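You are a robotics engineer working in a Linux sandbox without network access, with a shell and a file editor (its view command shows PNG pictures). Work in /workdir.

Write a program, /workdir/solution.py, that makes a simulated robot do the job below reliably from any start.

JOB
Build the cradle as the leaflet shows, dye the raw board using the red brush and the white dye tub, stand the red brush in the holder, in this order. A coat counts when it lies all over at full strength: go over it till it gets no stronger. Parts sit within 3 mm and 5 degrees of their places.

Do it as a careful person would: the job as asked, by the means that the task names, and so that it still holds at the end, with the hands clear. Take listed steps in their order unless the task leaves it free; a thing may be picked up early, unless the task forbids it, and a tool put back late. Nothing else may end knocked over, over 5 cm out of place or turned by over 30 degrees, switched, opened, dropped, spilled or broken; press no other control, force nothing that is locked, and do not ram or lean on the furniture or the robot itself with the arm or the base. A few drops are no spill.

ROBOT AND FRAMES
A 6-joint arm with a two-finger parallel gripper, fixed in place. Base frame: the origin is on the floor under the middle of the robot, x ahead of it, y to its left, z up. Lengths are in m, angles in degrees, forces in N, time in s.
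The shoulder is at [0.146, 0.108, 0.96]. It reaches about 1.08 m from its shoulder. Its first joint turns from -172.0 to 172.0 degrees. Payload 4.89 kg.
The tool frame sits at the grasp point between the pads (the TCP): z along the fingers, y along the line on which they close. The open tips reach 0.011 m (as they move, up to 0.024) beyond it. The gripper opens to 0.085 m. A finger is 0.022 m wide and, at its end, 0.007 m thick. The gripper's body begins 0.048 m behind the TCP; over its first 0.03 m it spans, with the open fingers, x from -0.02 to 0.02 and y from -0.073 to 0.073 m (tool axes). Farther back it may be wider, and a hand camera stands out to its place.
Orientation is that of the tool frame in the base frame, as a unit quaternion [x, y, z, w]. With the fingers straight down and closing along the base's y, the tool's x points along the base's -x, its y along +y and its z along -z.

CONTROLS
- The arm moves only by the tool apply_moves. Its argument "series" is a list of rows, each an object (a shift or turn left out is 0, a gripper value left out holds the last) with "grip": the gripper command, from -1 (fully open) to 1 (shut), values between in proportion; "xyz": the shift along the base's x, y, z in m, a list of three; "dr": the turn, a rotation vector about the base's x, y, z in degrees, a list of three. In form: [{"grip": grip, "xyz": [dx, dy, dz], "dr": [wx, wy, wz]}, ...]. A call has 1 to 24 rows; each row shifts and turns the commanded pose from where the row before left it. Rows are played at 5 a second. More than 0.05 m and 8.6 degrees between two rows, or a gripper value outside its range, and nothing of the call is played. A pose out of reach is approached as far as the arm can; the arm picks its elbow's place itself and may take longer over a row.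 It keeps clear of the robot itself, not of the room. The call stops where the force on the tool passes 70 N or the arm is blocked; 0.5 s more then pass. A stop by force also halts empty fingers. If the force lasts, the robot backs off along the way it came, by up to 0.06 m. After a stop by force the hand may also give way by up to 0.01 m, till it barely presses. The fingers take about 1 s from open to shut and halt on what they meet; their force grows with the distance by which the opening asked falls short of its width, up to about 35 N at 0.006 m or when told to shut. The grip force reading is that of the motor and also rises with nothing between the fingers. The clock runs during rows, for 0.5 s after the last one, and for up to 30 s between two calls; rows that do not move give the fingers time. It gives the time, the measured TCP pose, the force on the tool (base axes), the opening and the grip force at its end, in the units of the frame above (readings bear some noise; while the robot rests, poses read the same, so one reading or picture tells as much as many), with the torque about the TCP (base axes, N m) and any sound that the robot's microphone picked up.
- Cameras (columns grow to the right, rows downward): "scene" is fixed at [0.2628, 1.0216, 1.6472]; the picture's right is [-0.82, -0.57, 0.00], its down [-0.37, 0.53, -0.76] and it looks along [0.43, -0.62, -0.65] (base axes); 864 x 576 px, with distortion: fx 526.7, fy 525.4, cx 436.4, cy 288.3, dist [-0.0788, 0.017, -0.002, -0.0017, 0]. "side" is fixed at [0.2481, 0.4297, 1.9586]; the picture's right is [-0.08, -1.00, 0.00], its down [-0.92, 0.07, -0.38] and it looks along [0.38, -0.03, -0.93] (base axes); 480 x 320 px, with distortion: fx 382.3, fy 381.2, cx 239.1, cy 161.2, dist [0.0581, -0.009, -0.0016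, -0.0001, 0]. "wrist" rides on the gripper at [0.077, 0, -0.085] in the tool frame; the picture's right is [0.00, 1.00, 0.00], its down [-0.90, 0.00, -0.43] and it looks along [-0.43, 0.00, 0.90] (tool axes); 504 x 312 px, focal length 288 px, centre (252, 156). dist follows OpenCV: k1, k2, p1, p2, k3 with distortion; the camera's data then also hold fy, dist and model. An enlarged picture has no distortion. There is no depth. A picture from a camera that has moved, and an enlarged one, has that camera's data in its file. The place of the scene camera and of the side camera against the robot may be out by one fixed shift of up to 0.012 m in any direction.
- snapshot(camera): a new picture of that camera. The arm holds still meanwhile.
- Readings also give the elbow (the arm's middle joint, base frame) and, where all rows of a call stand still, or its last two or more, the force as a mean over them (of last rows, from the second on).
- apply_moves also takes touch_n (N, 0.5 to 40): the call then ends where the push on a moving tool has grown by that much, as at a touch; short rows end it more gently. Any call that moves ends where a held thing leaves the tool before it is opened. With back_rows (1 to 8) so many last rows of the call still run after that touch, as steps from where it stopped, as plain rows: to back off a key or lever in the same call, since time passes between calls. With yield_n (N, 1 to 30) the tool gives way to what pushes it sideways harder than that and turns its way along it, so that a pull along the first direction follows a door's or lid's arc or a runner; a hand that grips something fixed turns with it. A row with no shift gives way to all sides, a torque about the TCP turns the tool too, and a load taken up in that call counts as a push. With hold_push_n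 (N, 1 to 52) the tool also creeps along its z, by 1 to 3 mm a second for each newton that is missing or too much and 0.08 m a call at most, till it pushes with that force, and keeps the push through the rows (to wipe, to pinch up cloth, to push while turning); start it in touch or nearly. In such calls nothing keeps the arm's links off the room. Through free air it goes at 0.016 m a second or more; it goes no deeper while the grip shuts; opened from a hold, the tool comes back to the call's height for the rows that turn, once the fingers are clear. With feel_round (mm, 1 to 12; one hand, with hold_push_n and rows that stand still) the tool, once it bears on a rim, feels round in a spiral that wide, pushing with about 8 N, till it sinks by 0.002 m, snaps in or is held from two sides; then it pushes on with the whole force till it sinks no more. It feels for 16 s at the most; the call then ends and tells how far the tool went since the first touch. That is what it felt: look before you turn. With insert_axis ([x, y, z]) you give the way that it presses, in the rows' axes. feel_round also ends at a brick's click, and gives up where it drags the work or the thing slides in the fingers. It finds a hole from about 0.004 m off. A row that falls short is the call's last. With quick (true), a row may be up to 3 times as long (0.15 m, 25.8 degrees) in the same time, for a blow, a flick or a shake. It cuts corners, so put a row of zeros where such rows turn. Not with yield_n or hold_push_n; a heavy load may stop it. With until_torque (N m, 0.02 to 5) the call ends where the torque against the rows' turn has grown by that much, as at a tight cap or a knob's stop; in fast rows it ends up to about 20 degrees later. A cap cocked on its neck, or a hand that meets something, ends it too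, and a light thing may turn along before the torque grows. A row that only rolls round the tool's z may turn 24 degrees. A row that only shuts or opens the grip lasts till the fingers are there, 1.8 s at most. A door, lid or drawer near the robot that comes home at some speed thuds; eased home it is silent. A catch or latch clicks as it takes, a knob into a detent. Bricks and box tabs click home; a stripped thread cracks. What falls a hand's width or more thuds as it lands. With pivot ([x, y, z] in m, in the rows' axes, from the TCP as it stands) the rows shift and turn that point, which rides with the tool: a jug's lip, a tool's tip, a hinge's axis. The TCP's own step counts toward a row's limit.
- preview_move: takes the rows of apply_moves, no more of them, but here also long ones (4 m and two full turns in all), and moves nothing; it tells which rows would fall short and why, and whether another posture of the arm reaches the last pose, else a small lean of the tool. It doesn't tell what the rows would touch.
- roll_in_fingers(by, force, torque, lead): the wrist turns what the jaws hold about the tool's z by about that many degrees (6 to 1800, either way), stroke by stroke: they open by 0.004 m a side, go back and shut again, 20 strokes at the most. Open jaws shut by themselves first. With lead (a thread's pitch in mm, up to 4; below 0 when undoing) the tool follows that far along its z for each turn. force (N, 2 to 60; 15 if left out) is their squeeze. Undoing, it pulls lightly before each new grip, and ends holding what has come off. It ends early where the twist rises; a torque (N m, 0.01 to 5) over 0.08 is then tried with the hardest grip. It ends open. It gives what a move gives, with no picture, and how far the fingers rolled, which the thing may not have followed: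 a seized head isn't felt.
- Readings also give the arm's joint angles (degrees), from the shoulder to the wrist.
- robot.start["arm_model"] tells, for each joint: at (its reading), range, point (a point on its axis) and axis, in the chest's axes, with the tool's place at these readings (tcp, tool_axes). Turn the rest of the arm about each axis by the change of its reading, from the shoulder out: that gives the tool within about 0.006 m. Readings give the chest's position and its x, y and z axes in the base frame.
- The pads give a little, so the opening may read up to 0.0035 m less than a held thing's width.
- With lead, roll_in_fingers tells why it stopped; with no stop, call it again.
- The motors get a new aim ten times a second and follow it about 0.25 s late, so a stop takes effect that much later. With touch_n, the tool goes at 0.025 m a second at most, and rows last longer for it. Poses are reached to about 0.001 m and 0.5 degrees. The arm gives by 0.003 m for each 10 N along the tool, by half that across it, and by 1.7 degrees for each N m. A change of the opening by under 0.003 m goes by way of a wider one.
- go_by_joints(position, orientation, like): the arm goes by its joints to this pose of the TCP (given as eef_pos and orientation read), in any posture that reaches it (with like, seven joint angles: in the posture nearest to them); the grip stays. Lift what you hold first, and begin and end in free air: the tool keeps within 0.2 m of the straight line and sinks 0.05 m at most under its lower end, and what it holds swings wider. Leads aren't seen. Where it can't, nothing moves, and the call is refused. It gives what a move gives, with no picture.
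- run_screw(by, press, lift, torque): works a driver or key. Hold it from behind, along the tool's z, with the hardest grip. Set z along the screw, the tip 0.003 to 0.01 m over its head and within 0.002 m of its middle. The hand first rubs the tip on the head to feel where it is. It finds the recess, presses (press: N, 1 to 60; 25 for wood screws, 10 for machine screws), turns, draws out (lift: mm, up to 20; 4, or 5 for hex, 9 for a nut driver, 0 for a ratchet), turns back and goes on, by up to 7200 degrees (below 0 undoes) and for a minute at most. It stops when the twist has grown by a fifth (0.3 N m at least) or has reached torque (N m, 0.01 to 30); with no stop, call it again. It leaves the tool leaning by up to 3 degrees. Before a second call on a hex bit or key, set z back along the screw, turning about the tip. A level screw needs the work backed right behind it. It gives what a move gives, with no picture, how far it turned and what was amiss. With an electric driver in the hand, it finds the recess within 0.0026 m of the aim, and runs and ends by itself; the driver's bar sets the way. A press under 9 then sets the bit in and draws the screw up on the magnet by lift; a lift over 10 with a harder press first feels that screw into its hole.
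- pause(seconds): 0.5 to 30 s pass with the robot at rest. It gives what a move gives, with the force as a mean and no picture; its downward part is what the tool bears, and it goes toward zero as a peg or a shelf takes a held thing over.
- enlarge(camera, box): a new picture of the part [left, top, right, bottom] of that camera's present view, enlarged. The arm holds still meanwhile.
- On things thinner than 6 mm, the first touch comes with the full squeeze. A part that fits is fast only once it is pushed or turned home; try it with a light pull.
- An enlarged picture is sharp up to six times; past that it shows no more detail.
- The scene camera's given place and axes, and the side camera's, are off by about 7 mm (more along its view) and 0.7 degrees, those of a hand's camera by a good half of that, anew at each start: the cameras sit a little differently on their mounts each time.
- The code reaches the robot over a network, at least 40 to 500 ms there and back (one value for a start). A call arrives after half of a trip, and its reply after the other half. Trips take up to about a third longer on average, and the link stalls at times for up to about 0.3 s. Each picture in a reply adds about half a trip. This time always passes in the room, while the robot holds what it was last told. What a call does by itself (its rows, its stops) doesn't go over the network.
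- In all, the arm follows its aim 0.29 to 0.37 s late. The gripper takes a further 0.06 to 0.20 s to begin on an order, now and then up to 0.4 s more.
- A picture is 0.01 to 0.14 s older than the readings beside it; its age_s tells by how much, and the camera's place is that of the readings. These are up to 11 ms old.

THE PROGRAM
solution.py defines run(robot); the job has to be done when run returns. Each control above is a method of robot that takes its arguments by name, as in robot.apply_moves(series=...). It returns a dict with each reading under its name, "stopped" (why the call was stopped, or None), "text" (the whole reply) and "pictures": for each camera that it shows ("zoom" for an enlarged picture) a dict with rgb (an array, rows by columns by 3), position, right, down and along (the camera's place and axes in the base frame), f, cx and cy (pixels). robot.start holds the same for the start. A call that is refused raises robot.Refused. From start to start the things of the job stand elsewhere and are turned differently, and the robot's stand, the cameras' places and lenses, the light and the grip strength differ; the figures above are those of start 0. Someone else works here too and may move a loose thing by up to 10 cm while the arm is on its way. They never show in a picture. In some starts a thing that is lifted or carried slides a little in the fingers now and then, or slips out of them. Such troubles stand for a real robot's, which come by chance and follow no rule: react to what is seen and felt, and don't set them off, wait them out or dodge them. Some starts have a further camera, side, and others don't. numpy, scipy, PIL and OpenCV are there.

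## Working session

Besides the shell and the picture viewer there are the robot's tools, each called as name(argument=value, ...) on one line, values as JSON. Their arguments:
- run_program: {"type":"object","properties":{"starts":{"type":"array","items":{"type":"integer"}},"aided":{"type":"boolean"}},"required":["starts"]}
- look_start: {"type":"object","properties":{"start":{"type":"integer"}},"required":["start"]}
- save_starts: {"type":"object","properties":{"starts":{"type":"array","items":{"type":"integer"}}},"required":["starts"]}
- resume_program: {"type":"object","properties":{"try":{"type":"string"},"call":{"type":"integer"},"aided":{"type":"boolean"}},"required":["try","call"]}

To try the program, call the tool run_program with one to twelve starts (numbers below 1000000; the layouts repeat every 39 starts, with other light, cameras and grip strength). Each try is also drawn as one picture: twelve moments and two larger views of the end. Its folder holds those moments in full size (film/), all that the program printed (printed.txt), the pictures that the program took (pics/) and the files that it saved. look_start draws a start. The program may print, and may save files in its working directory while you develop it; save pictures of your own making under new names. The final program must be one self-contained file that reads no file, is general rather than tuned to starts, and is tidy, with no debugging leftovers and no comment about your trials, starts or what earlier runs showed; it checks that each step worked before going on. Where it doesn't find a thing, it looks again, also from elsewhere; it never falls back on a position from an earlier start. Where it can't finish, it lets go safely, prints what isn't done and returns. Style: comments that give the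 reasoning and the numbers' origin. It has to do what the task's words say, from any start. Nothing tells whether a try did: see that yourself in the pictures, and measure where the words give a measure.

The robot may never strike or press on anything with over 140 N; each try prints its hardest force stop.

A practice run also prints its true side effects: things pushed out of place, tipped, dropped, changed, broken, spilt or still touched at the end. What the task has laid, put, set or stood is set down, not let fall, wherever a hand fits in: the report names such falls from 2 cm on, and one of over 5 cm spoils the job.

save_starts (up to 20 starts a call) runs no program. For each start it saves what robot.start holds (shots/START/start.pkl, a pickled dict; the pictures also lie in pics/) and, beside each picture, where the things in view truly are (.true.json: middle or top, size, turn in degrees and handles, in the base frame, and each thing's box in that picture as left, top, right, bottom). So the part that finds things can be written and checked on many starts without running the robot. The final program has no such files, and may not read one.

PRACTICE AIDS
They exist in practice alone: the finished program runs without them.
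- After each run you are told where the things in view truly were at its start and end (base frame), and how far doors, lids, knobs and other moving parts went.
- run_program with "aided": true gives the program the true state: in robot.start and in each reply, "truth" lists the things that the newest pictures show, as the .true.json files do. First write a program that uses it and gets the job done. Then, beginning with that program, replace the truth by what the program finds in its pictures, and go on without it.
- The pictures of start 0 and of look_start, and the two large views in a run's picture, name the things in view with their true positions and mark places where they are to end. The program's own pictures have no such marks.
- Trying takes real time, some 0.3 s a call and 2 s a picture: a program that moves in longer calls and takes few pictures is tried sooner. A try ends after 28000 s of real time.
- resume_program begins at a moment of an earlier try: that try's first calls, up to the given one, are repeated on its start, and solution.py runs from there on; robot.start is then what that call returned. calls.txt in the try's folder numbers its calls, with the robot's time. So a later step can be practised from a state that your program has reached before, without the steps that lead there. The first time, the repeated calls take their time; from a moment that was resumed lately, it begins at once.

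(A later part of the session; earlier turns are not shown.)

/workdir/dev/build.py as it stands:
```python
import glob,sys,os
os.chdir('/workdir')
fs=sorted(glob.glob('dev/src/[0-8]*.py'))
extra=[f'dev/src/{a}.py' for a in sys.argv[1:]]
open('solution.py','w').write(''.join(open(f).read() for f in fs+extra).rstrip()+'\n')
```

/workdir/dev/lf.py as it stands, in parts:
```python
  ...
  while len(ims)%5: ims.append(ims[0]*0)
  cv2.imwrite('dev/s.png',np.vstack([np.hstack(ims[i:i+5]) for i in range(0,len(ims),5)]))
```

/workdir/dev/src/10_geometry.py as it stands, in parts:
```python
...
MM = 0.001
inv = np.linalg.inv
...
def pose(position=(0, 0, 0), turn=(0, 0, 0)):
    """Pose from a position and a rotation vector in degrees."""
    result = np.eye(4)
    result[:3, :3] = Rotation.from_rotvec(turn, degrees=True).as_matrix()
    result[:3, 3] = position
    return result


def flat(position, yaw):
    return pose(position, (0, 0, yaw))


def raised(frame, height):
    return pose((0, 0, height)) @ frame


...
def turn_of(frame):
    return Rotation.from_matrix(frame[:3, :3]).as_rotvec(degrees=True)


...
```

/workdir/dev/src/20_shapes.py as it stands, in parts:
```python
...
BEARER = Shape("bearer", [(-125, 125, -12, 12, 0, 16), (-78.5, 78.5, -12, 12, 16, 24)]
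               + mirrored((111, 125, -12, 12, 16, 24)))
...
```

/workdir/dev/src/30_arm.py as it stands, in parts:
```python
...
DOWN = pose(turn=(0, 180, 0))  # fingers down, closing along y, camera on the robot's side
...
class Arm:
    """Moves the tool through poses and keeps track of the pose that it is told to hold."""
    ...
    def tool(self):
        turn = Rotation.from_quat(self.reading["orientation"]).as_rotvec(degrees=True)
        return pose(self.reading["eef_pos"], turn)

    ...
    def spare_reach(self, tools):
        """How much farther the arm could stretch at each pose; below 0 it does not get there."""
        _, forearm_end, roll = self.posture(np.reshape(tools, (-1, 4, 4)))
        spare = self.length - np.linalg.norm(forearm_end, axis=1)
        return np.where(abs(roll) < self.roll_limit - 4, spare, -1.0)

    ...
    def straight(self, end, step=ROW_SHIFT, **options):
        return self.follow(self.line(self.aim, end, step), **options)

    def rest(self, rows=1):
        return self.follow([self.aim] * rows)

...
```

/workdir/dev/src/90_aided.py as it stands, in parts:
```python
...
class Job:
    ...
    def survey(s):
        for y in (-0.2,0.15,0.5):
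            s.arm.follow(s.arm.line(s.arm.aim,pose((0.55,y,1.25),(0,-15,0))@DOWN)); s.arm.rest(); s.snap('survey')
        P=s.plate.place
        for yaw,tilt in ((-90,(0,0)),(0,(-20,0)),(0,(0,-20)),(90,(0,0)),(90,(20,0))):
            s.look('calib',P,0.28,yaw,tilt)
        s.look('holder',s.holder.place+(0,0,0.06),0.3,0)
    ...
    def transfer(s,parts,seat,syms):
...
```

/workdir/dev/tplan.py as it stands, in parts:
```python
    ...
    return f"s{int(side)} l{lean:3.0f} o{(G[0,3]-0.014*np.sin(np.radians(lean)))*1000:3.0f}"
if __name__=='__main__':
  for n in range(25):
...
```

```bash
cd /workdir; cat > dev/pr.sh <<'E'
for f in "$@"; do echo "== $f"; sed -e "s/'name': '[a-z -]*', //; s/'size': \[[^]]*\], //; s/'centre': //; s/'foot_top_z'//; s/'//g; s/  */ /g" $f/printed.txt | cut -c1-${W:-150}; done
E
bash dev/pr.sh runs/014_start4 | head -80
```

```text
== runs/014_start4
bearer cost 0.4 lean [ 39. -0. 176.] [ 0.006 -0. 0.029] roll 0.0 final True t 30.2
 grip 0.0242 44.6 [-0.7 0.3 0.2] [0.06, 0.02, 0.01]
 put 0 0 left 0.0 xy [-0.2 -0.2] F [ 0.2 -0.4 -1. ] [0.1, -0.02, 0.0] True
 placed [-0.2 0. 0. ] 0.0
bearer cost 2.2 lean [ 0. -0. 180.] [ 0.016 -0. 0.027] roll 5.0 final True t 68.2
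 grip 0.024 44.8 [ 0.1 -0.4 0.3] [0.06, 0.0, -0.01]
 held bearer off(local mm) [0.1 0.4 0.9] tilt 5 dyaw -0.1 SLID
 held bearer off(local mm) [ 0.4 -0.4 0.7] tilt 5 dyaw -0.0 SLID
 STOP travel stopped in row 11: the held thing left the tool; the commanded pose is now the measured one clock: 90.1 | eef_pos: [0.765, 0.3333, 0.8854
 LOST bearer at [0.767 0.348 0.859]
 MOVED bearer [-14.3 110.7 -58.9] {[0.752, 0.459, 0.812], yaw: -90.0, tilt: 0, : [0.8, 0.824]}
 OFF [0.00183711 0.00399456 0.0012333 ] [ 0.29837039 -0.31179913 -0.1244873 ] [18.8, 50.5, 0.0, 33.2, 81.5, 80.0, 32.6]
 OFF [ 0.00419917 -0.00060166 0.00295563] [-0.07359947 -0.17258061 -0.34965922] [5.6, 38.1, 0.0, 65.2, 101.4, 56.6, 73.9]
 OFF [-0.00339591 0.00473401 -0.00197561] [ 0.01999223 -0.33399246 -0.08265187] [38.1, 53.4, 0.0, 33.0, 85.5, 114.1, -25.5]
bearer cost 0.2 lean [ 0. -15. 0.] [-0.004 0. 0.029] roll 0.0 final True t 108.0
 OFF [ 0.00564235 -0.00279598 0.00014672] [ 0.10036127 -0.26244016 -0.15082501] [17.2, 41.4, 0.0, 61.8, 107.4, 76.8, 107.6]
 OFF [ 0.00646048 -0.0023 -0.00207167] [ 0.01057927 -0.44637409 0.08035753] [28.9, 61.2, 0.0, 34.5, 88.1, 103.4, 119.8]
 grip 0.024 44.6 [-0.2 -0.8 1.2] [0.05, -0.02, 0.04]
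 held bearer off(local mm) [ -1.9 6.5 -49.6] tilt 0 dyaw 1.1 SLID
 held bearer off(local mm) [269.6 106.1 -27.4] tilt 0 dyaw 1.1 SLID
 put 0 0 left -5.1 xy [-1.5 -0.2] F [0.8 0.6 0.9] [-0.03, -0.02, 0.02] False
 MOVED brush [-1. -6. -0.5] {[0.927, -0.121, 0.886], yaw: -90.0, tilt: 6, : [0.804, 0.969]}
 MOVED bearer [-107.2 269. -9. ] {[0.756, 0.459, 0.812], yaw: -89.0, tilt: 0, : [0.8, 0.824]}
 placed [-107.2 269. -9. ] -179.0
nail bar cost 2.3 lean [-62. 0. 169.] [-0.017 0. 0.028] roll 0.0 final True t 164.5
 OFF [-0.00156224 0.00206424 0.00358987] [-0.04015337 -0.11751508 -0.04434005] [-3.2, 48.7, 0.0, 49.4, 101.6, 103.6, -104.7]
 grip 0.0301 44.0 [ 0.5 -0.3 0.1] [0.01, 0.0, 0.0]
 put 0 0 left 0.0 xy [ 0.3 -0.1] F [ 1. -0.1 1.4] [-0.03, -0.06, -0.02] True
 MOVED bar [-1.2 -0. -4. ] {[0.904, 0.285, 0.834], yaw: -90.0, tilt: 7, : [0.809, 0.86]}
 placed [-1.2 -0. -4. ] 0.0
nail bar cost 0.0 lean [ 0. -0. 0.] [0. 0. 0.026] roll 0.0 final True t 198.7
 grip 0.0298 44.5 [ 0.5 0. -0.6] [0.01, -0.05, 0.01]
 held bar off(local mm) [ 0.4 -4.9 -48.8] tilt 0 dyaw 5.1 SLID
 held bar off(local mm) [-120.9 -139.5 -41. ] tilt 0 dyaw 41.0 SLID
 put 0 0 left -10.9 xy [-57.5 -1.1] F [-0.4 1. 0. ] [-0.02, 0.01, 0.0] False
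 MOVED bar [-121.2 -142. -20. ] {[0.784, -0.047, 0.818], yaw: -49.0, tilt: 0, : [0.8, 0.836]}
 OFF [ 0.04755654 -0.00489598 0.05887568] [ 0.11370731 -0.48335656 0.01411332] [-13.8, 42.6, 0.0, 62.2, 91.5, 93.3, -13.4]
 placed [-121.2 -142. -20. ] 41.0
board cost 1.3 lean [ 0. 35. 0.] [-0.02 0. 0.025] roll 0.0 final True t 233.7
 OFF [-0.00454237 -0.06042318 0.04470902] [ 0.32365055 -0.34400059 0.15375214] [-2.2, 31.3, 0.0, 83.9, 111.8, 76.6, 77.6]
 OFF [-0.01714756 -0.06031878 0.03583309] [-0.71136602 -0.46176249 -0.33668587] [-2.8, 38.6, 0.0, 89.8, 120.5, 56.3, 74.7]
 MOVED bearer [-1. 3. 0.] {[0.755, 0.462, 0.812], yaw: -90.0, tilt: 0, : [0.8, 0.824]}
 MOVED board [-1. 5. -0.5] {[0.779, 0.226, 0.808], yaw: -79.0, tilt: 0, : [0.8, 0.817]}
board cost 1.3 lean [ 0. 35. 0.] [-0.02 0. 0.025] roll 0.0 final True t 243.3
 OFF [-0.00340168 -0.06087692 0.04551226] [ 0.06752648 -0.51891471 0.05812201] [-1.7, 31.3, 0.0, 84.0, 112.2, 76.7, 77.0]
 OFF [-0.01629356 -0.05837508 0.03594276] [-0.31263993 -0.48023703 -0.1482707 ] [-2.3, 39.0, 0.0, 88.7, 119.1, 56.5, 74.1]
 MOVED board [ 0. 3. -0.5] {[0.779, 0.229, 0.808], yaw: -79.0, tilt: 0, : [0.8, 0.817]}
 MOVED bearer [-1. 4. 0.] {[0.754, 0.466, 0.812], yaw: -90.0, tilt: 0, : [0.8, 0.824]}
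board cost 1.3 lean [ 0. 35. 0.] [-0.02 0. 0.025] roll 0.0 final True t 252.0
 OFF [-0.00168296 -0.0610652 0.04759566] [ 0.10455857 -0.26916833 0.22521815] [-1.4, 31.5, 0.0, 84.0, 112.3, 76.5, 77.5]
 OFF [-0.01630122 -0.05806427 0.03691401] [-0.82153722 -0.63536886 -0.38511548] [-2.0, 39.0, 0.0, 89.0, 120.2, 56.4, 74.5]
 MOVED bearer [0. 4. 0.] {[0.754, 0.47, 0.812], yaw: -91.0, tilt: 0, : [0.8, 0.824]}
 MOVED board [-2. 4. -0.5] {[0.777, 0.233, 0.808], yaw: -78.0, tilt: 0, : [0.8, 0.817]}
board cost 1.2 lean [ 0. -25. 0.] [-0.034 0. 0.025] roll 0.0 final True t 260.7
 OFF [-0.00083054 -0.05873602 0.04677929] [ 0.2208163 -0.32408304 0.33838367] [-0.9, 31.8, 0.0, 83.2, 111.7, 76.6, 76.9]
 OFF [ 0.02522463 -0.05628093 0.0325019 ] [-0.94827899 -0.68087449 1.05257669] [19.5, 42.6, 0.0, 80.8, 120.7, 115.6, 98.9]
 MOVED bearer [-1. 6. 0.] {[0.753, 0.476, 0.812], yaw: -91.0, tilt: 0, : [0.8, 0.824]}
 MOVED board [-3. 7. -0.5] {[0.775, 0.24, 0.808], yaw: -80.0, tilt: 0, : [0.8, 0.817]}
board cost 1.2 lean [ 0. -25. 0.] [-0.034 0. 0.025] roll 0.0 final True t 269.6
 OFF [-0.00328274 -0.05986727 0.04554225] [-0.15689927 -0.38606081 0.09411179] [-0.5, 31.0, 0.0, 84.7, 113.3, 76.4, 79.4]
 OFF [ 0.02354264 -0.05902333 0.03163116] [-0.46539527 -0.40030096 0.87192212] [20.1, 42.8, 0.0, 79.6, 118.1, 115.1, 101.8]
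 MOVED board [ 0. 4. -0.5] {[0.775, 0.244, 0.808], yaw: -80.0, tilt: 0, : [0.8, 0.817]}
 MOVED bearer [0. 5. 0.] {[0.753, 0.481, 0.812], yaw: -91.0, tilt: 0, : [0.8, 0.824]}
board cost 1.2 lean [ 0. -25. 0.] [-0.034 0. 0.025] roll 0.0 final True t 279.0
 OFF [-0.00265882 -0.06150671 0.04508078] [ 0.20832217 -0.51122279 -0.11174674] [0.0, 31.0, 0.0, 84.5, 112.9, 76.7, 79.6]
 OFF [ 0.02375912 -0.05963158 0.0320819 ] [-0.48634432 -0.55463842 0.71093451] [20.4, 43.0, 0.0, 79.2, 117.8, 115.3, 102.0]
 MOVED bearer [-1. 5. 0.] {[0.752, 0.486, 0.812], yaw: -91.0, tilt: 0, : [0.8, 0.824]}
 MOVED board [-1. 5. -0.5] {[0.774, 0.249, 0.808], yaw: -80.0, tilt: 0, : [0.8, 0.817]}
TROUBLE Trouble(transfer)
 OFF [ 0.07155506 -0.0028 0.02865664] [ 0.11359418 -0.5148514 -0.01495496] [2.1, -16.0, 0.0, 99.9, 99.4, 90.7, 2.1]
leaflet [] cpu 21.045523893000002 clock 294.9
 
```

```bash
cd /workdir; cat > dev/lg.py <<'E'
import pickle,cv2,numpy as np,sys
def load(run): return pickle.load(open(f'runs/{run}/log.pkl','rb'))
def img(e): return cv2.imdecode(e['pic']['png'],1)
def sheet(items,cols=3,w=504):
    ims=[]
    for lab,im in items:
        im=cv2.resize(im,(w,int(w*0.62)),interpolation=cv2.INTER_AREA if im.shape[1]>w else cv2.INTER_CUBIC); cv2.putText(im,lab,(4,15),0,0.5,(0,255,255),1); ims.append(im)
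    while len(ims)%cols: ims.append(ims[0]*0)
    cv2.imwrite('dev/s.png',np.vstack([np.hstack(ims[i:i+cols]) for i in range(0,len(ims),cols)]))
if __name__=='__main__':
    L=load(sys.argv[1])
    if len(sys.argv)==2: print(' '.join(f"{i}:{e['tag']}({e['reading']['gripper_width']*1000:.0f})" for i,e in enumerate(L)))
    else:
        idx=[int(a) for a in sys.argv[4:]]; sheet([(f"{i} {L[i]['tag']}",img(L[i])) for i in idx],int(sys.argv[2]),int(sys.argv[3]))
E
python3 dev/lg.py 014_start4; W=130 bash dev/pr.sh runs/014_start6 runs/014_start11 runs/014_start23 | grep -v "OFF\|^ \[" | head -120
```

```text
0:survey(85) 1:survey(85) 2:survey(85) 3:calib(85) 4:calib(85) 5:calib(85) 6:calib(85) 7:calib(85) 8:holder(85) 9:before(85) 10:hover(34) 11:gripped(24) 12:lifted(24) 13:over(24) 14:left(34) 15:placed(85) 16:before(85) 17:hover(34) 18:gripped(24) 19:lifted(24) 20:lost(85) 21:lost(85) 22:lost(85) 23:lost(85) 24:before(85) 25:hover(34) 26:gripped(24) 27:lifted(0) 28:over(0) 29:left(34) 30:placed(85) 31:before(85) 32:hover(41) 33:gripped(30) 34:lifted(30) 35:over(30) 36:left(40) 37:placed(85) 38:before(85) 39:hover(40) 40:gripped(30) 41:lifted(0) 42:over(0) 43:left(40) 44:placed(85) 45:before(85) 46:hover(68) 47:before(85) 48:hover(67) 49:before(85) 50:hover(68) 51:before(85) 52:hover(68) 53:before(85) 54:hover(67) 55:before(85) 56:hover(67) 57:trouble(85) 58:trouble(85) 59:end(85)
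== runs/014_start6
bearer cost 0.2 lean [ 0. -15. 0.] [-0.004 0. 0.029] roll 0.0 final True t 35.7
 grip 0.024 31.8 [ 0. -0.1 3.1] [-0.26, -0.03, -0.02]
 put 0 0 left 11.4 xy [0. 1.9] F [-0.3 -1. -1.1] [0.02, 0.0, -0.04] True
 put 0 1 left 9.3 xy [0.4 0.5] F [ 0.3 -1.6 -0.6] [-0.05, -0.01, 0.01] True
 put 0 2 left 8.5 xy [0. 0.1] F [ 1.8 -3.6 -1.6] [-0.19, -0.01, -0.03] True
 put 1 0 left 8.9 xy [0.8 0.3] F [ 0.3 -0.7 0.8] [0.0, 0.04, 0.04] True
 put 1 1 left 8.1 xy [0.2 0.2] F [-0.6 -2.6 -0.6] [-0.1, -0.01, 0.05] True
 put 1 2 left 7.0 xy [0.2 0. ] F [-1. -2.6 -2.3] [-0.1, 0.08, 0.01] True
 put 2 0 left 11.5 xy [-0.2 0.7] F [ 0. -1.2 -0.9] [-0.04, 0.01, -0.02] True
 put 2 1 left 10.5 xy [0.2 0.3] F [ 1.1 -1.9 -0.7] [-0.02, -0.01, -0.02] True
 put 2 2 left 10.1 xy [0.2 0. ] F [ 1.3 -3.2 0.4] [-0.05, -0.01, -0.05] True
 put 3 0 left -0.1 xy [0.2 1. ] F [-0.3 -0.5 0.2] [0.06, 0.03, -0.01] True
 placed [-0.2 0. 0. ] 0.0
bearer cost 0.2 lean [ 0. -15. 0.] [-0.004 0. 0.029] roll 0.0 final True t 102.2
 grip 0.0236 32.1 [-0.2 -0.3 -0.1] [0.04, -0.02, 0.0]
 put 0 0 left 10.1 xy [1.4 0.7] F [-2. -0.1 -0.3] [-0.03, 0.02, 0.02] True
 put 0 1 left 10.0 xy [1.4 0.7] F [-1.4 -2.1 -0.3] [-0.05, 0.07, 0.0] True
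 put 0 2 left 10.1 xy [1.4 0.8] F [-1.3 -1.5 -0.7] [-0.12, 0.06, 0.02] True
 put 1 0 left 9.5 xy [1.1 0.6] F [-0.7 -0.8 -0.5] [-0.07, 0.02, 0.01] True
 put 1 1 left 9.4 xy [1. 0.7] F [-1.1 -1.1 0.6] [-0.08, 0.06, 0.02] True
 put 1 2 left 9.4 xy [1. 0.6] F [-0.8 -0.7 -0.2] [-0.08, 0.05, -0.01] True
 put 2 0 left 11.1 xy [2.1 0.3] F [-1. -1.5 -0.3] [-0.08, 0.01, 0.05] True
 put 2 1 left 10.6 xy [1.8 0. ] F [-1. -2.1 -1. ] [-0.04, 0.02, 0.01] True
 put 2 2 left 10.3 xy [ 1.7 -0.2] F [-0.2 -2.1 0.8] [-0.1, 0.05, 0.02] True
 put 3 0 left 10.5 xy [1.7 1. ] F [-2.2 -0.1 -0.9] [-0.03, 0.02, -0.03] True
 put 3 1 left 9.4 xy [1.2 0.7] F [-2. -0.4 -0.4] [-0.03, 0.09, -0.03] True
 put 3 2 left 8.1 xy [0.5 0.8] F [-4.5 -1.1 -0.7] [0.0, 0.14, 0.01] True
 put 4 0 left 8.8 xy [1.7 0.3] F [-1. -1.5 0.3] [-0.11, 0.01, 0.07] True
 put 4 1 left 7.9 xy [ 1.6 -0.2] F [-0.8 -2.8 -2.6] [-0.09, 0.01, 0.06] True
 put 4 2 left 0.9 xy [ 1.5 -0.1] F [-1.5 -3.3 -2.8] [-0.11, 0.03, 0.03] True
 placed [-0.2 0. 0. ] 0.0
nail bar cost 2.6 lean [ 0. -0. 0.] [0. 0. 0.026] roll 0.0 final False t 175.2
 grip 0.0299 31.9 [ 0. -0.3 0.2] [0.01, -0.02, 0.01]
 held bar off(local mm) [-0.2 0.2 -5.3] tilt 1 dyaw 0.2 SLID
 put 0 0 left 0.6 xy [2.4 2.7] F [-0.7 0.5 1.5] [0.01, -0.14, 0.01] False
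 MOVED bar [ 2.8 3. -0. ] {[0.638, -0.127, 0.818], yaw: -90.0, tilt: 0, : [0.8, 0.836]}
nail bar cost 2.6 lean [ 0. -35. 0.] [-0.016 0. 0.028] roll 0.0 final True t 221.0
 grip 0.0298 31.9 [ 0.1 -0.3 0.8] [-0.04, 0.02, -0.01]
 held bar off(local mm) [ 0.6 0.1 -1.8] tilt 1 dyaw 0.2 
 put 0 0 left 5.7 xy [3.2 0.7] F [0. 0. 2.7] [-0.04, -0.06, 0.01] True
 put 0 1 left 4.6 xy [1.8 0.9] F [-0.4 -1.8 0.9] [-0.02, -0.01, 0.04] True
 put 0 2 left 4.4 xy [1.4 0.9] F [-0.9 -1.9 1.1] [-0.07, -0.04, 0.04] True
 put 1 0 left 0.3 xy [-0.1 0.7] F [0.4 0.5 0.8] [0.05, -0.01, 0.01] True
 placed [-0.2 1. -0. ] 0.0
nail bar cost 0.2 lean [ 0. 15. 0.] [0.004 0. 0.028] roll 0.0 final True t 265.5
 grip 0.0301 31.8 [-0.2 0.9 0.3] [0.0, -0.02, -0.02]
 put 0 0 left -0.1 xy [-0.3 0.6] F [0. 0.3 0.8] [-0.03, -0.02, -0.01] True
 placed [-1.2 1. -0. ] 0.0
board cost 1.2 lean [ 0. -25. 0.] [-0.034 0. 0.025] roll 0.0 final True t 303.7
 grip 0.0558 31.9 [-0.1 -0.1 2.3] [-0.11, 0.03, -0.03]
 put 0 0 left -0.1 xy [-0.3 2. ] F [ 0.2 -0.5 0.6] [0.02, -0.02, -0.03] True
 MOVED board [-0.2 2. -0.5] {[0.755, 0.142, 0.864], yaw: 90.0, tilt: 0, : [0.856, 0.873]}
 placed [-0.2 2. -0. ] 0.0
 grip 0.0122 [-0.2 -0.7 0.3]
 STOP travel stopped in row 15: the held thing left the tool; the commanded pose is now the measured one clock: 376.7 | eef_pos: [
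 LOST brush at [ 0.784 -0.224 0.887]
 MOVED brush [ -9.9 122.8 -125.8] {[0.775, -0.101, 0.844], yaw: -91.0, tilt: 60, : [0.798, 0.89]}
TROUBLE Trouble(toppled)
leaflet [] cpu 19.403175574 clock 402.6
 
== runs/014_start11
bearer cost 0.2 lean [ 23. -0. 178.] [ 0.004 -0. 0.029] roll 0.0 final True t 41.4
 grip 0.0239 34.4 [-0.8 0.3 -0.2] [0.27, -0.05, -0.03]
 put 0 0 left 13.1 xy [0.2 5.5] F [ 0.1 -0.2 -0.2] [0.0, 0.01, 0.03] True
 put 0 1 left 13.0 xy [-0.4 4.5] F [-0.5 -0.5 0.7] [0.01, 0.04, -0.01] True
 put 0 2 left 13.0 xy [-0.3 4.4] F [ 0.4 -0.8 1.4] [0.03, -0.02, -0.02] True
 put 1 0 left 0.3 xy [-0.2 -0.3] F [-1. 0. 4.7] [0.16, -0.03, 0.07] False
 placed [-0.2 0. 0. ] 0.0
bearer cost 3.0 lean [ 23. -0. 178.] [ 0.004 -0. 0.029] roll 5.0 final True t 94.5
 grip 0.0241 34.2 [-0.5 -1.1 0.8] [0.11, 0.03, 0.04]
 held bearer off(local mm) [0. 0.4 0.9] tilt 4 dyaw 0.2 SLID
 held bearer off(local mm) [-0.6 0.2 0.5] tilt 4 dyaw 0.2 SLID
 held bearer off(local mm) [-0.9 -0.7 0.4] tilt 1 dyaw 0.0 
 put 0 0 left 8.1 xy [-1.2 -0.2] F [ 1.7 2.3 -1.9] [0.15, -0.03, 0.03] True
 put 0 1 left 6.7 xy [-1.1 -0.2] F [ 1.7 3.6 -2.9] [0.03, -0.06, -0.1] True
 put 0 2 left 1.4 xy [-0.9 -0.1] F [ 2.7 3.4 -1.6] [0.0, -0.06, -0.03] True
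 placed [-0.2 -1. 0. ] 0.0
nail bar cost 2.3 lean [-62. 0. 169.] [-0.017 0. 0.028] roll 0.0 final True t 151.3
 grip 0.0302 33.8 [-0.2 -0.4 0.7] [-0.02, 0.0, 0.02]
 put 0 0 left -0.3 xy [-0.2 -1. ] F [-0.7 0. 3. ] [-0.04, -0.01, 0.01] True
 placed [-0.2 -1. -0. ] 0.0
nail bar cost 0.0 lean [ 0. -0. 0.] [0. 0. 0.026] roll 0.0 final True t 205.1
 grip 0.03 33.5 [0.5 0.5 0.2] [-0.02, -0.03, 0.0]
 put 0 0 left 5.3 xy [-0.2 -1.2] F [ 0. 2.6 -1.2] [0.08, -0.04, 0.02] True
 put 0 1 left 0.1 xy [-0.5 -1.3] F [-0.6 2.8 -0.2] [0.05, 0.02, 0.01] True
 placed [-0.2 -1. -0. ] 0.0
board cost 1.2 lean [ 0. -25. 0.] [-0.034 0. 0.025] roll 0.0 final True t 252.6
 grip 0.056 33.5 [0.4 0.7 1. ] [0.07, 0.01, 0.01]
 put 0 0 left 0.3 xy [-0.1 0.6] F [-0.6 -0.1 -0.9] [0.06, 0.04, 0.0] False
 placed [-0.2 0. -0. ] 0.0
 grip 0.0122 [-1.2 0.8 -0.1]
 held brush off(local mm) [ 1.8 0.2 -1.9] tilt 0 dyaw -0.2 
 held brush off(local mm) [ 0.5 -0.2 -1.9] tilt 0 dyaw -0.2 
 touch at 1.2 [ 0.4 0.1 -0.3] 0.0011999999999999789
 touch at 1.4 [ 1.2 -0.1 0.4] 0.0013999999999999568
 held brush off(local mm) [ 0.8 0.2 -1.8] tilt 0 dyaw -0.0 
 touch at 1.5 [ 0.5 -0.1 1.6] 0.0014999999999999458
 held brush off(local mm) [ 1.6 -0.4 -1.3] tilt 0 dyaw -0.0 
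 touch at 1.5 [0. 0. 0.2] 0.0014999999999999458
 held brush off(local mm) [ 1.6 0.5 -1.1] tilt 0 dyaw -0.0 
 held brush off(local mm) [ 1.4 -0.4 -1.7] tilt 0 dyaw -0.0 
 held brush off(local mm) [ 1.5 -0.5 -1.3] tilt 0 dyaw -0.0 
 touch at 1.6 [1. 0.6 0.3] 0.0016079992168017143
 touch at 1.6 [-0.6 0.3 0.5] 0.0015999999999999348
 held brush off(local mm) [ 1.6 0.1 -1.2] tilt 0 dyaw 0.0 
 stand [ 0.71271002 -2.3 1.60700469] [ 0. -0.4 0.2]
 MOVED brush [ 1. 4. -0.5] {[0.879, -0.011, 0.886], yaw: -90.0, tilt: 4, : [0.804, 0.969]}
leaflet [] cpu 15.400154427999999 clock 587.5
 
== runs/014_start23
bearer cost 1.7 lean [ 54. -0. 172.] [ 0.024 -0. 0.029] roll 0.0 final True t 35.1
 grip 0.024 40.4 [ 0.6 -0.2 1. ] [0.03, 0.01, -0.03]
 held bearer off(local mm) [-0.6 -0.1 0.2] tilt 1 dyaw -0.0 
 put 0 0 left -0.1 xy [-0.5 -0.5] F [-0.1 -0.1 4. ] [0.21, 0.05, -0.01] False
 placed [-0.2 0. 0. ] 0.0
bearer cost 0.5 lean [ 0. -20. 0.] [-0.005 0. 0.029] roll 0.0 final True t 75.9
 grip 0.0238 41.1 [-0.7 -0.6 1.2] [-0.23, 0.01, -0.01]
 put 0 0 left -0.2 xy [-0.4 0.3] F [-0.6 -0.7 4.5] [0.38, 0.02, 0.03] False
 placed [-0.2 0. 0. ] 0.0
```

```bash
cd /workdir/dev/src; cat > 91_track.py <<'E'
_follow=Arm.follow
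def follow(self,path,**o):
    stop=_follow(self,path,**o)
    e=self.tool[:3,3]-self.aim[:3,3]
    print(f"rows {len(path):2d} err",(e*1000).round(1),turn_of(self.tool@inv(self.aim)).round(1),'spare',round(float(self.spare_reach(np.array(path)).min()),3),'elbow',self.reading['joint angles'][3],o,(stop or '')[:40],self.reading['text'].split('\n')[-1][:0], [l for l in self.reading['text'].split('\n') if not l.split(':')[0] in ('clock','eef_pos','orientation','ft_force','ft_torque','gripper_width','grasp_force','joint angles','elbow','chest position','chest axes') and not l.startswith(('joints allow','stopped'))])
    return stop
Arm.follow=follow
def snap(s,tag,cam='wrist'): print('-',tag)
Job.snap=snap
def run(robot):
    s=Job(robot); s.survey(); of=lambda sh:[t for t in s.plan.things if t.shape is sh]; P=s.plate.frame
    parts=of(BEARER)
    for y in (-0.042,0.042): s.transfer(parts,P@flat((0,y,0.009),0),(0,180))
    print(' '*1700)
E
cd /workdir; python3 dev/build.py 90_aided 91_track
```

```text
(no output)
```

run_program(starts=[11], aided=true)

```text
start 11: the program ran to its end; ended at 134 s after 54 calls; force stops 0; side effects: none; picture: runs/015_start11/film.png
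truly, at the start (base frame, m): notched bearer middle [0.706, 0.603, 0.812], turned -92.0 degrees; short nail bar middle [0.833, -0.112, 0.818], turned 47.0 degrees; notched bearer middle [0.776, 0.616, 0.812], turned -85.0 degrees; short nail bar middle [0.747, 0.05, 0.818], turned -62.0 degrees; raw board middle [0.716, 0.276, 0.808], turned -91.0 degrees; red brush middle [0.878, -0.015, 0.886], turned -90.0 degrees; white dye tub middle [0.894, 0.086, 0.828], turned -93.0 degrees; holder top [0.878, -0.015, 0.804], turned -90.0 degrees
truly, at the end (base frame, m): notched bearer middle [0.897, 0.29, 0.821], turned -90.0 degrees; short nail bar middle [0.833, -0.112, 0.818], turned 47.0 degrees; notched bearer middle [0.813, 0.289, 0.821], turned 90.0 degrees; short nail bar middle [0.747, 0.05, 0.818], turned -62.0 degrees; raw board middle [0.716, 0.276, 0.808], turned -91.0 degrees; red brush middle [0.878, -0.015, 0.886], turned -90.0 degrees; white dye tub middle [0.894, 0.086, 0.828], turned -93.0 degrees; small pigeonhole drawer middle [1.19, 0.298, 0.857], turned -1.0 degrees; dyed maple slat middle [1.01, -0.095, 0.828], turned -90.0 degrees; nail cradle leaflet middle [0.881, 0.65, 0.947], turned -90.0 degrees
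are 0.085 elbow 52.9 {'touch_n': 6} stopped in row 1: the force on the tool   []
   put 0 0 left 7.6 xy [-0.6 -0.1] F [ 1.7  2.5 -2. ] [0.01, -0.05, -0.14] True
rows  1 err [-0.9 -0.4  0. ] [ 0.5 -0.6 -0.2] spare 0.085 elbow 53.7 {'touch_n': 6} stopped in row 1: the force on the tool   []
   put 0 1 left 0.5 xy [-0.9 -0.4] F [ 3.5  2.8 -3.1] [0.02, -0.09, -0.03] True
rows  3 err [-0.6 -4.3 -0.1] [ 0.  -0.2 -0.1] spare 0.074 elbow 50.3 {}   []
rows  1 err [-0.6 -4.1  0.2] [ 0.  -0.2 -0.1] spare 0.074 elbow 50.2 {}   ['mean force: [0.06, 0.18, 0.17]']
- left
rows  5 err [ 0.5 -3.5  1.1] [-0.1 -0.4  0.2] spare 0.086 elbow 60.8 {}   []
   OFF [-0.00316681  0.00049755 -0.00195191] [-0.37213761 -0.14297096 -0.29142353] [3.0, 40.8, 0.0, 60.8, 102.6, 75.9, 92.9]
- placed
   placed [0. 0. 0.] 0.0
```

```bash
cd /workdir; bash dev/pr.sh runs/015_start11
```

```text
== runs/015_start11
rows 17 err [-1. -3.8 3.2] [-0. 0.1 0.1] spare 0.201 elbow 81.5 {} []
rows 1 err [-1. -3.7 3.2] [-0.1 0.1 0.1] spare 0.201 elbow 81.6 {} [mean force: [0.03, -0.01, -0.26]]
- survey
rows 9 err [-0.7 3.1 -0.3] [-0.2 -0.1 0.1] spare 0.21 elbow 85.4 {} []
rows 1 err [-0.7 3.1 -0.3] [-0.1 -0.1 0.1] spare 0.216 elbow 85.4 {} [mean force: [-0.02, 0.17, -0.24]]
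- survey
rows 9 err [0.2 0.2 2. ] [-0.4 -0.1 0.1] spare 0.074 elbow 48.6 {} []
rows 1 err [ 0.5 -0.1 1.9] [-0.1 -0.1 0.1] spare 0.074 elbow 48.8 {} [mean force: [-0.26, -0.04, 0.07]]
- survey
rows 15 err [-0.6 -0.1 -0.8] [ 0. 0.1 -0.1] spare 0.068 elbow 47.4 {} []
- calib
rows 11 err [0.8 1.8 1.9] [-0.1 0.1 -0.1] spare 0.02 elbow 23.5 {} []
- calib
rows 7 err [-0.1 1.5 0.8] [-0.1 0.1 -0. ] spare 0.028 elbow 46.8 {} []
- calib
rows 16 err [-1.1 2.5 0.7] [-0.2 0.1 -0. ] spare 0.022 elbow 26.4 {} []
- calib
rows 6 err [-1.4 3.8 0.5] [-0. -0.1 -0.1] spare 0.029 elbow 38.9 {} []
 OFF [-0.0038455 0.00136142 -0.0001443 ] [0.08498862 0.04490791 0.07679576] [8.8, 51.1, 0.0, 38.9, 90.9, 84.4, -81.0]
- calib
rows 14 err [-1.7 3.7 -0.4] [-0.2 -0.1 0.1] spare 0.032 elbow 33.4 {} []
 OFF [0.00172949 0.00374272 0.00039979] [ 0.18511974 -0.12158106 -0.14949146] [-10.0, 47.7, 0.0, 33.4, 82.0, 90.3, -10.1]
- holder
bearer cost 0.2 lean [ 23. -0. 178.] [ 0.004 -0. 0.029] roll 0.0 final True t 35.7
rows 18 err [-2.2 2.1 0.2] [ 0.2 -0.1 -0. ] spare 0.03 elbow 31.5 {} []
 OFF [-0.00194144 0.00227906 -0.00069598] [ 0.10197764 -0.16048338 0.04327292] [39.7, 57.7, 0.0, 31.5, 94.8, 99.7, -47.4]
- before
rows 4 err [-2.4 3.3 0.9] [ 0.2 -0.1 -0.1] spare 0.048 elbow 50.1 {} []
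 OFF [-3.36656041e-03 2.48800722e-03 -5.96826334e-05] [ 0.15554175 -0.19678721 0.10434367] [30.9, 55.3, 0.0, 50.1, 114.0, 77.4, -56.1]
- hover
rows 2 err [-1.4 6. -0.1] [ 0.2 -0.1 -0.1] spare 0.08 elbow 51.7 {touch_n: 8} []
rows 1 err [-1.4 6. -0.2] [ 0.2 -0.1 -0.1] spare 0.083 elbow 51.7 {} [mean force: [0.2, 0.09, 0.04]]
 grip 0.0239 33.9 [-1.1 0.3 -0.1] [0.13, -0.03, 0.02]
- gripped
rows 4 err [-0.4 4.7 -1.4] [-0. 0.1 -0.1] spare 0.076 elbow 48.7 {} []
rows 1 err [-0.5 4.7 -1.5] [-0. 0.1 -0.1] spare 0.076 elbow 48.8 {} [mean force: [0.27, -0.2, -0.99]]
- lifted
rows 22 err [ 0.3 5.1 -1.1] [-0.1 -0.2 -0.2] spare 0.043 elbow 37.2 {} []
 OFF [-0.00460028 -0.0003 0.00237144] [0.2622174 0.12670125 0.1289705 ] [6.8, 60.5, 0.0, 37.2, 99.8, 75.3, -82.8]
rows 3 err [ 0.1 5.3 -2.2] [-0.1 -0.2 -0.2] spare 0.045 elbow 39.8 {} []
rows 1 err [ 0. 5.3 -2.2] [-0.1 -0.2 -0.2] spare 0.048 elbow 39.8 {} [mean force: [-0.16, 0.15, -0.98]]
- over
rows 1 err [0. 0. 0.] [-0. -0. -0.] spare 0.052 elbow 40.1 {touch_n: 6} stopped in row 1: the force on the tool []
 put 0 0 left 13.1 xy [0. 5.2] F [1.2 0.7 0.7] [0.06, 0.0, 0.02] True
rows 1 err [-0.2 -0.3 0.1] [ 0.1 -0.1 0.2] spare 0.052 elbow 40.5 {touch_n: 6} stopped in row 1: the force on the tool []
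 put 0 1 left 13.0 xy [-0.2 4.8] F [-0.4 -1.1 0.7] [0.06, 0.0, 0.01] True
rows 1 err [ 0.4 -1.2 0.4] [0.2 0.1 0.2] spare 0.052 elbow 40.1 {touch_n: 6} stopped in row 1: the force on the tool []
 put 0 2 left 13.3 xy [0.4 3.9] F [ 0.4 -0.9 -0.7] [0.03, 0.01, 0.02] True
rows 1 err [-0.3 -0.1 0. ] [-0.1 0.1 -0.1] spare 0.049 elbow 39.9 {} []
rows 1 err [ 0. -0.2 3.2] [ 0.1 -0.2 -0. ] spare 0.052 elbow 41.2 {touch_n: 6} []
 put 1 0 left 0.2 xy [ 0. -0.2] F [-0.8 -1.1 4.9] [-0.12, -0.08, 0.0] False
rows 3 err [-2.3 -3.1 1.6] [-0.1 0.2 -0.1] spare 0.043 elbow 38.0 {} []
rows 1 err [-2.3 -3.1 1.6] [-0.1 0.3 -0. ] spare 0.043 elbow 37.9 {} [mean force: [0.26, -0.19, 0.01]]
- left
rows 9 err [-0. -1.6 2.6] [-0.3 0.3 0. ] spare 0.02 elbow 24.3 {} []
 OFF [ 0.00198544 0.00082305 -0.00219529] [-0.36771066 0.07090254 -0.09790567] [17.5, 60.7, 0.0, 24.3, 87.8, 104.0, -102.9]
- placed
 placed [0. 0. 0.] 0.0
bearer cost 3.0 lean [ 23. -0. 178.] [ 0.004 -0. 0.029] roll 5.0 final True t 84.3
rows 16 err [-0. -0.3 -0.4] [-0.1 0.4 0.1] spare 0.018 elbow 25.3 {} []
- before
rows 4 err [-2. -0.1 2.5] [-0. 0.1 0.2] spare 0.025 elbow 28.9 {} []
 OFF [-0.00079141 0.00174171 -0.00253589] [-0.18411501 -0.02215517 -0.12675518] [29.4, 66.3, 0.0, 28.9, 105.8, 78.2, -65.4]
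- hover
rows 2 err [-0.3 0.4 3.8] [0.1 0.3 0.4] spare 0.029 elbow 31.7 {touch_n: 8} []
rows 1 err [-0.3 0.3 4. ] [0.1 0.3 0.4] spare 0.032 elbow 31.7 {} [mean force: [0.32, -0.24, 0.03]]
 grip 0.0243 33.6 [-0.9 0.6 0.3] [0.05, 0.04, 0.05]
- gripped
rows 4 err [ 0.3 -1.7 1.7] [-0. 0.3 0.4] spare 0.025 elbow 28.4 {} []
rows 1 err [ 0.4 -1.7 1.8] [0.1 0.3 0.4] spare 0.025 elbow 28.4 {} [mean force: [-0.22, -0.1, -1.1]]
- lifted
rows 47 err [-0.7 -1. 3.6] [-0.2 -0.2 0.2] spare 0.014 elbow 49.6 {} []
 OFF [-0.00187337 -0.0007 -0.00326288] [-0.26212046 -0.19464006 -0.12892282] [16.1, 52.5, 0.0, 49.6, 98.1, 104.7, 106.4]
rows 3 err [-1.2 -1.4 1.8] [-0.2 -0.2 0.2] spare 0.076 elbow 52.1 {} []
rows 1 err [-1.2 -1.6 1.7] [-0.2 -0.2 0.2] spare 0.08 elbow 52.1 {} [mean force: [-0.24, 0.14, -0.59]]
- over
rows 1 err [-0.6 -0.1 0. ] [-0. -0.4 0.1] spare 0.085 elbow 52.9 {touch_n: 6} stopped in row 1: the force on the tool []
 put 0 0 left 7.6 xy [-0.6 -0.1] F [ 1.7 2.5 -2. ] [0.01, -0.05, -0.14] True
rows 1 err [-0.9 -0.4 0. ] [ 0.5 -0.6 -0.2] spare 0.085 elbow 53.7 {touch_n: 6} stopped in row 1: the force on the tool []
 put 0 1 left 0.5 xy [-0.9 -0.4] F [ 3.5 2.8 -3.1] [0.02, -0.09, -0.03] True
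rows 3 err [-0.6 -4.3 -0.1] [ 0. -0.2 -0.1] spare 0.074 elbow 50.3 {} []
rows 1 err [-0.6 -4.1 0.2] [ 0. -0.2 -0.1] spare 0.074 elbow 50.2 {} [mean force: [0.06, 0.18, 0.17]]
- left
rows 5 err [ 0.5 -3.5 1.1] [-0.1 -0.4 0.2] spare 0.086 elbow 60.8 {} []
 OFF [-0.00316681 0.00049755 -0.00195191] [-0.37213761 -0.14297096 -0.29142353] [3.0, 40.8, 0.0, 60.8, 102.6, 75.9, 92.9]
- placed
 placed [0. 0. 0.] 0.0
 
```

```bash
cd /workdir/dev/src; cat > 92_wander.py <<'E'
def run(robot):
    a=Arm(robot); a.straight(pose((0.6,0.0,1.0))@DOWN); a.rest()
    for d,rows,alt,kw in ((0.3,1,0,{}),(1,1,0,{}),(3,1,0,{}),(10,1,0,{}),(10,1,1,{}),(30,1,1,{}),(3,10,0,{}),(10,10,1,{}),(3,1,0,dict(touch_n=10)),(10,1,1,dict(touch_n=10))):
        E=[a.tool[:3,3]-a.aim[:3,3]]; W=[turn_of(a.tool@inv(a.aim))]
        for k in range(14):
            s=(-1)**k if alt else 1
            a.follow([raised(a.aim,s*d*MM*(i+1)/rows) for i in range(rows)],**kw); E.append(a.tool[:3,3]-a.aim[:3,3]); W.append(turn_of(a.tool@inv(a.aim)))
        E=np.array(E)*1000; W=np.array(W)
        print(d,rows,alt,kw,'step sd',np.sqrt((np.diff(E,axis=0)**2).mean(0)).round(2),'2step',np.sqrt(((E[2:]-E[:-2])**2).mean(0)).round(2),'rot',np.sqrt((np.diff(W,axis=0)**2).mean(0)).round(2),'x',E[:8,0].round(1))
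E
cd /workdir; python3 dev/build.py 92_wander
```

```text
(no output)
```

run_program(starts=[11], aided=true)

```text
start 11: the program ran to its end; ended at 246 s after 142 calls; force stops 0; side effects: none; picture: runs/016_start11/film.png
truly, at the start (base frame, m): notched bearer middle [0.706, 0.603, 0.812], turned -92.0 degrees; short nail bar middle [0.833, -0.112, 0.818], turned 47.0 degrees; notched bearer middle [0.776, 0.616, 0.812], turned -85.0 degrees; short nail bar middle [0.747, 0.05, 0.818], turned -62.0 degrees; raw board middle [0.716, 0.276, 0.808], turned -91.0 degrees; red brush middle [0.878, -0.015, 0.886], turned -90.0 degrees; white dye tub middle [0.894, 0.086, 0.828], turned -93.0 degrees; holder top [0.878, -0.015, 0.804], turned -90.0 degrees
truly, at the end (base frame, m): notched bearer middle [0.706, 0.603, 0.812], turned -92.0 degrees; short nail bar middle [0.833, -0.112, 0.818], turned 47.0 degrees; notched bearer middle [0.776, 0.616, 0.812], turned -85.0 degrees; short nail bar middle [0.747, 0.05, 0.818], turned -62.0 degrees; raw board middle [0.716, 0.276, 0.808], turned -91.0 degrees; red brush middle [0.878, -0.015, 0.886], turned -90.0 degrees; white dye tub middle [0.894, 0.086, 0.828], turned -93.0 degrees; holder top [0.878, -0.015, 0.804], turned -90.0 degrees
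0.3 1 0 {} step sd [0.44 0.52 0.47] 2step [0.5  0.58 0.48] rot [0. 0. 0.] x [-0.1 -0.8 -0.7 -0.1 -0.2 -0.8  0.   0. ]
1 1 0 {} step sd [0.4  0.39 0.48] 2step [0.38 0.56 0.58] rot [0.   0.   0.04] x [ 0.1  0.   0.   0.   0.2 -0.1 -0.1 -0.2]
3 1 0 {} step sd [0.66 0.71 0.47] 2step [0.9  0.97 0.47] rot [0. 0. 0.] x [-0.5 -0.6 -1.5 -0.9 -1.1 -0.6  0.9 -0.1]
10 1 0 {} step sd [0.67 0.54 0.49] 2step [0.78 0.63 0.73] rot [0.   0.04 0.04] x [ 0.2 -0.1  0.8 -0.5 -0.6 -0.6 -1.1 -1. ]
10 1 1 {} step sd [0.76 0.83 0.75] 2step [0.91 0.95 0.76] rot [0. 0. 0.] x [-0.1 -0.3  0.6  0.6 -0.2  0.5  1.   1.1]
30 1 1 {} step sd [1.12 1.09 1.53] 2step [1.45 1.48 1.81] rot [0.   0.13 0.04] x [-1.3  0.   0.  -2.4 -2.3 -2.3 -2.3 -2.6]
3 10 0 {} step sd [0.77 1.22 0.7 ] 2step [0.66 0.97 0.79] rot [0.   0.03 0.  ] x [ 0.6 -0.5 -0.2  0.1  0.1 -0.6 -0.2  0.1]
10 10 1 {} step sd [0.71 0.58 1.01] 2step [0.75 0.7  0.83] rot [0. 0. 0.] x [-0.5 -0.1 -0.6 -0.8 -0.5 -0.3  0.6 -1.3]
3 1 0 {'touch_n': 10} step sd [0.58 0.52 0.49] 2step [0.89 0.68 0.59] rot [0. 0. 0.] x [-0.4 -1.1 -1.  -0.9 -0.9 -0.1  0.6  0.7]
10 1 1 {'touch_n': 10} step sd [0.65 0.81 0.73] 2step [0.76 1.22 1.05] rot [0. 0. 0.] x [-1.4 -1.  -0.9 -0.7  0.  -1.6 -1.  -0.2]
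```

```bash
cd /workdir; python3 dev/lg.py 014_start6; python3 dev/lg.py 014_start23 3 504 0 1 2 3 4 7 9 10 12 13 14 15
```

```text
0:survey(85) 1:survey(85) 2:survey(85) 3:calib(85) 4:calib(85) 5:calib(85) 6:calib(85) 7:calib(85) 8:holder(85) 9:before(85) 10:hover(34) 11:gripped(24) 12:lifted(24) 13:over(24) 14:left(34) 15:placed(85) 16:before(85) 17:hover(34) 18:gripped(24) 19:lifted(24) 20:over(24) 21:left(34) 22:placed(85) 23:before(85) 24:hover(41) 25:gripped(30) 26:lifted(30) 27:over(30) 28:left(40) 29:before(85) 30:hover(40) 31:gripped(30) 32:lifted(30) 33:over(30) 34:left(40) 35:placed(85) 36:before(85) 37:hover(40) 38:gripped(30) 39:lifted(30) 40:over(30) 41:left(40) 42:placed(85) 43:before(85) 44:hover(66) 45:gripped(56) 46:lifted(56) 47:over(56) 48:left(66) 49:placed(85) 50:tub(85) 51:brush(85) 52:brush(85) 53:brush hover(30) 54:brush gripped(12) 55:brush lifted(12) 56:coat(12) 57:lost(85) 58:lost(85) 59:lost(85) 60:lost(85) 61:trouble(85) 62:trouble(85) 63:end(85)
```

View /workdir/dev/s.png

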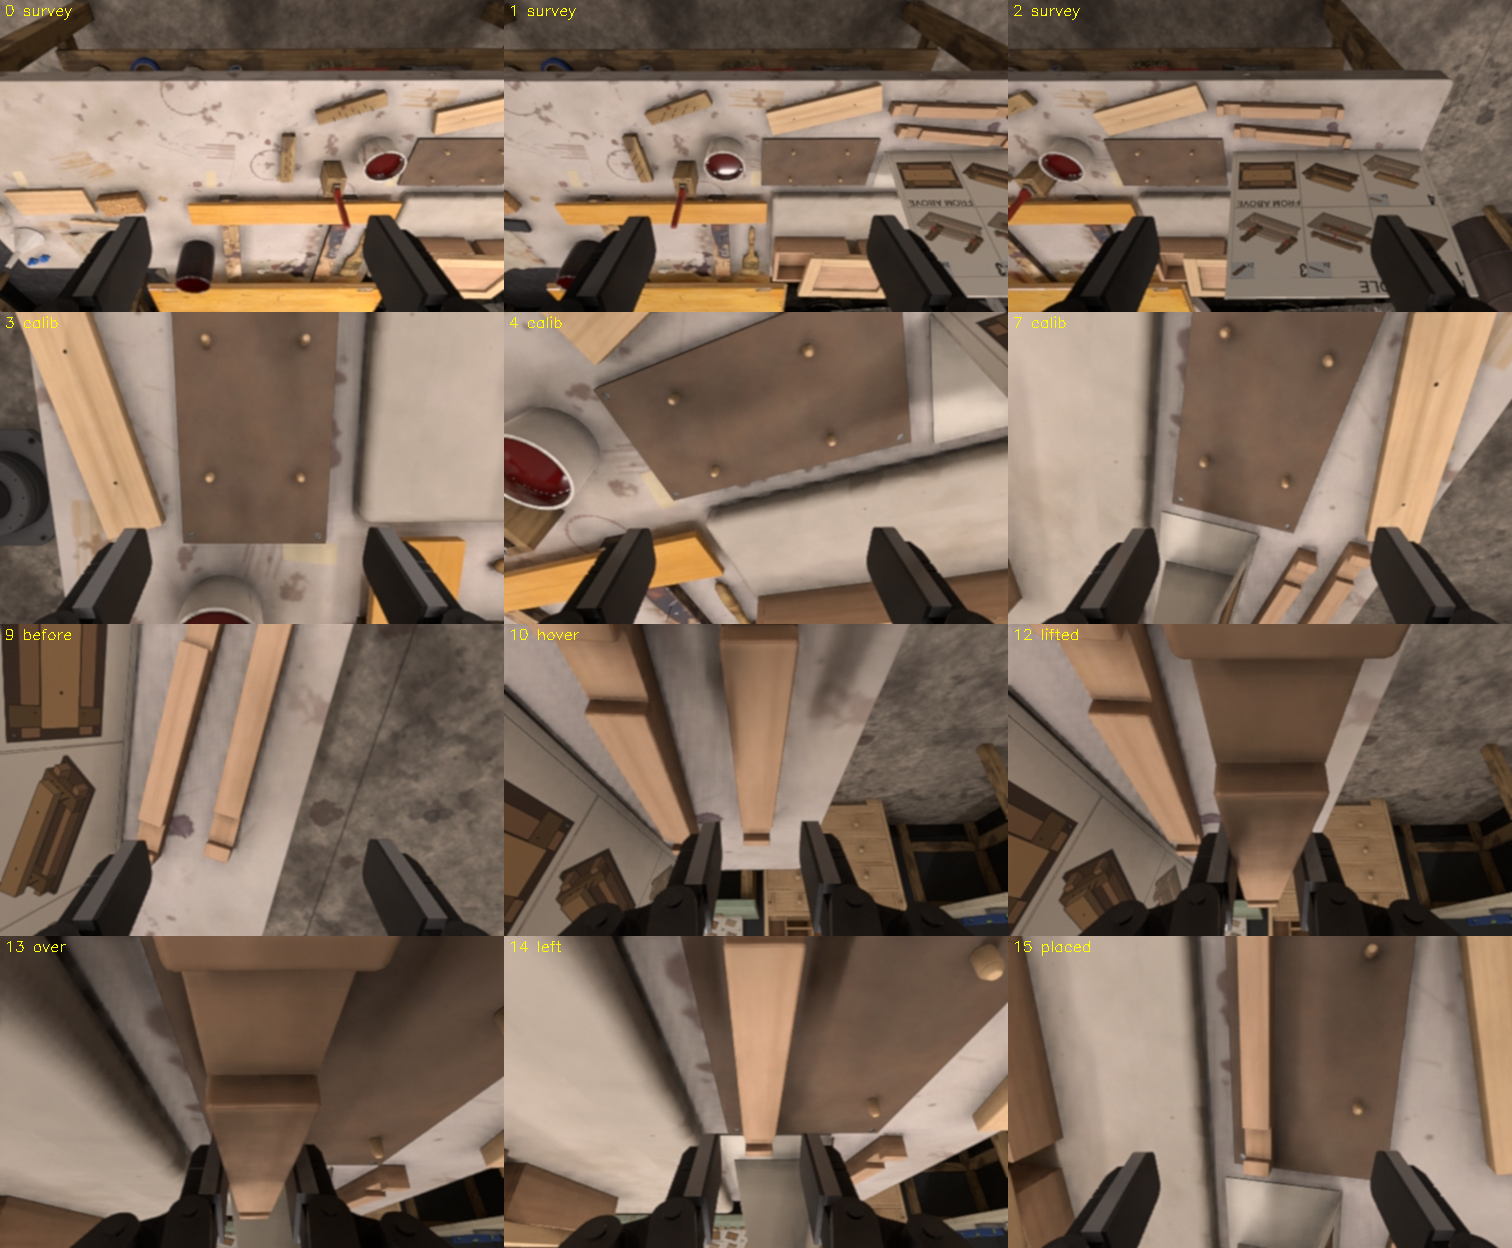

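```bash
cd /workdir; python3 - <<'E'
import sys; sys.path.insert(0,'dev')
from lg import *
A=load('014_start6'); B=load('014_start11')
it=[(f"6:{i} {A[i]['tag']}",img(A[i])) for i in (25,27,33,47,52,55,56,58,59)]
it+=[(f"11:{i} {B[i]['tag']}",img(B[i])) for i in ([i for i,e in enumerate(B) if e['tag']=='over'][2],[i for i,e in enumerate(B) if e['tag']=='coat'][-1],[i for i,e in enumerate(B) if e['tag']=='board end'][0])]
sheet(it,3,504)
E
```

```text
(no output)
```

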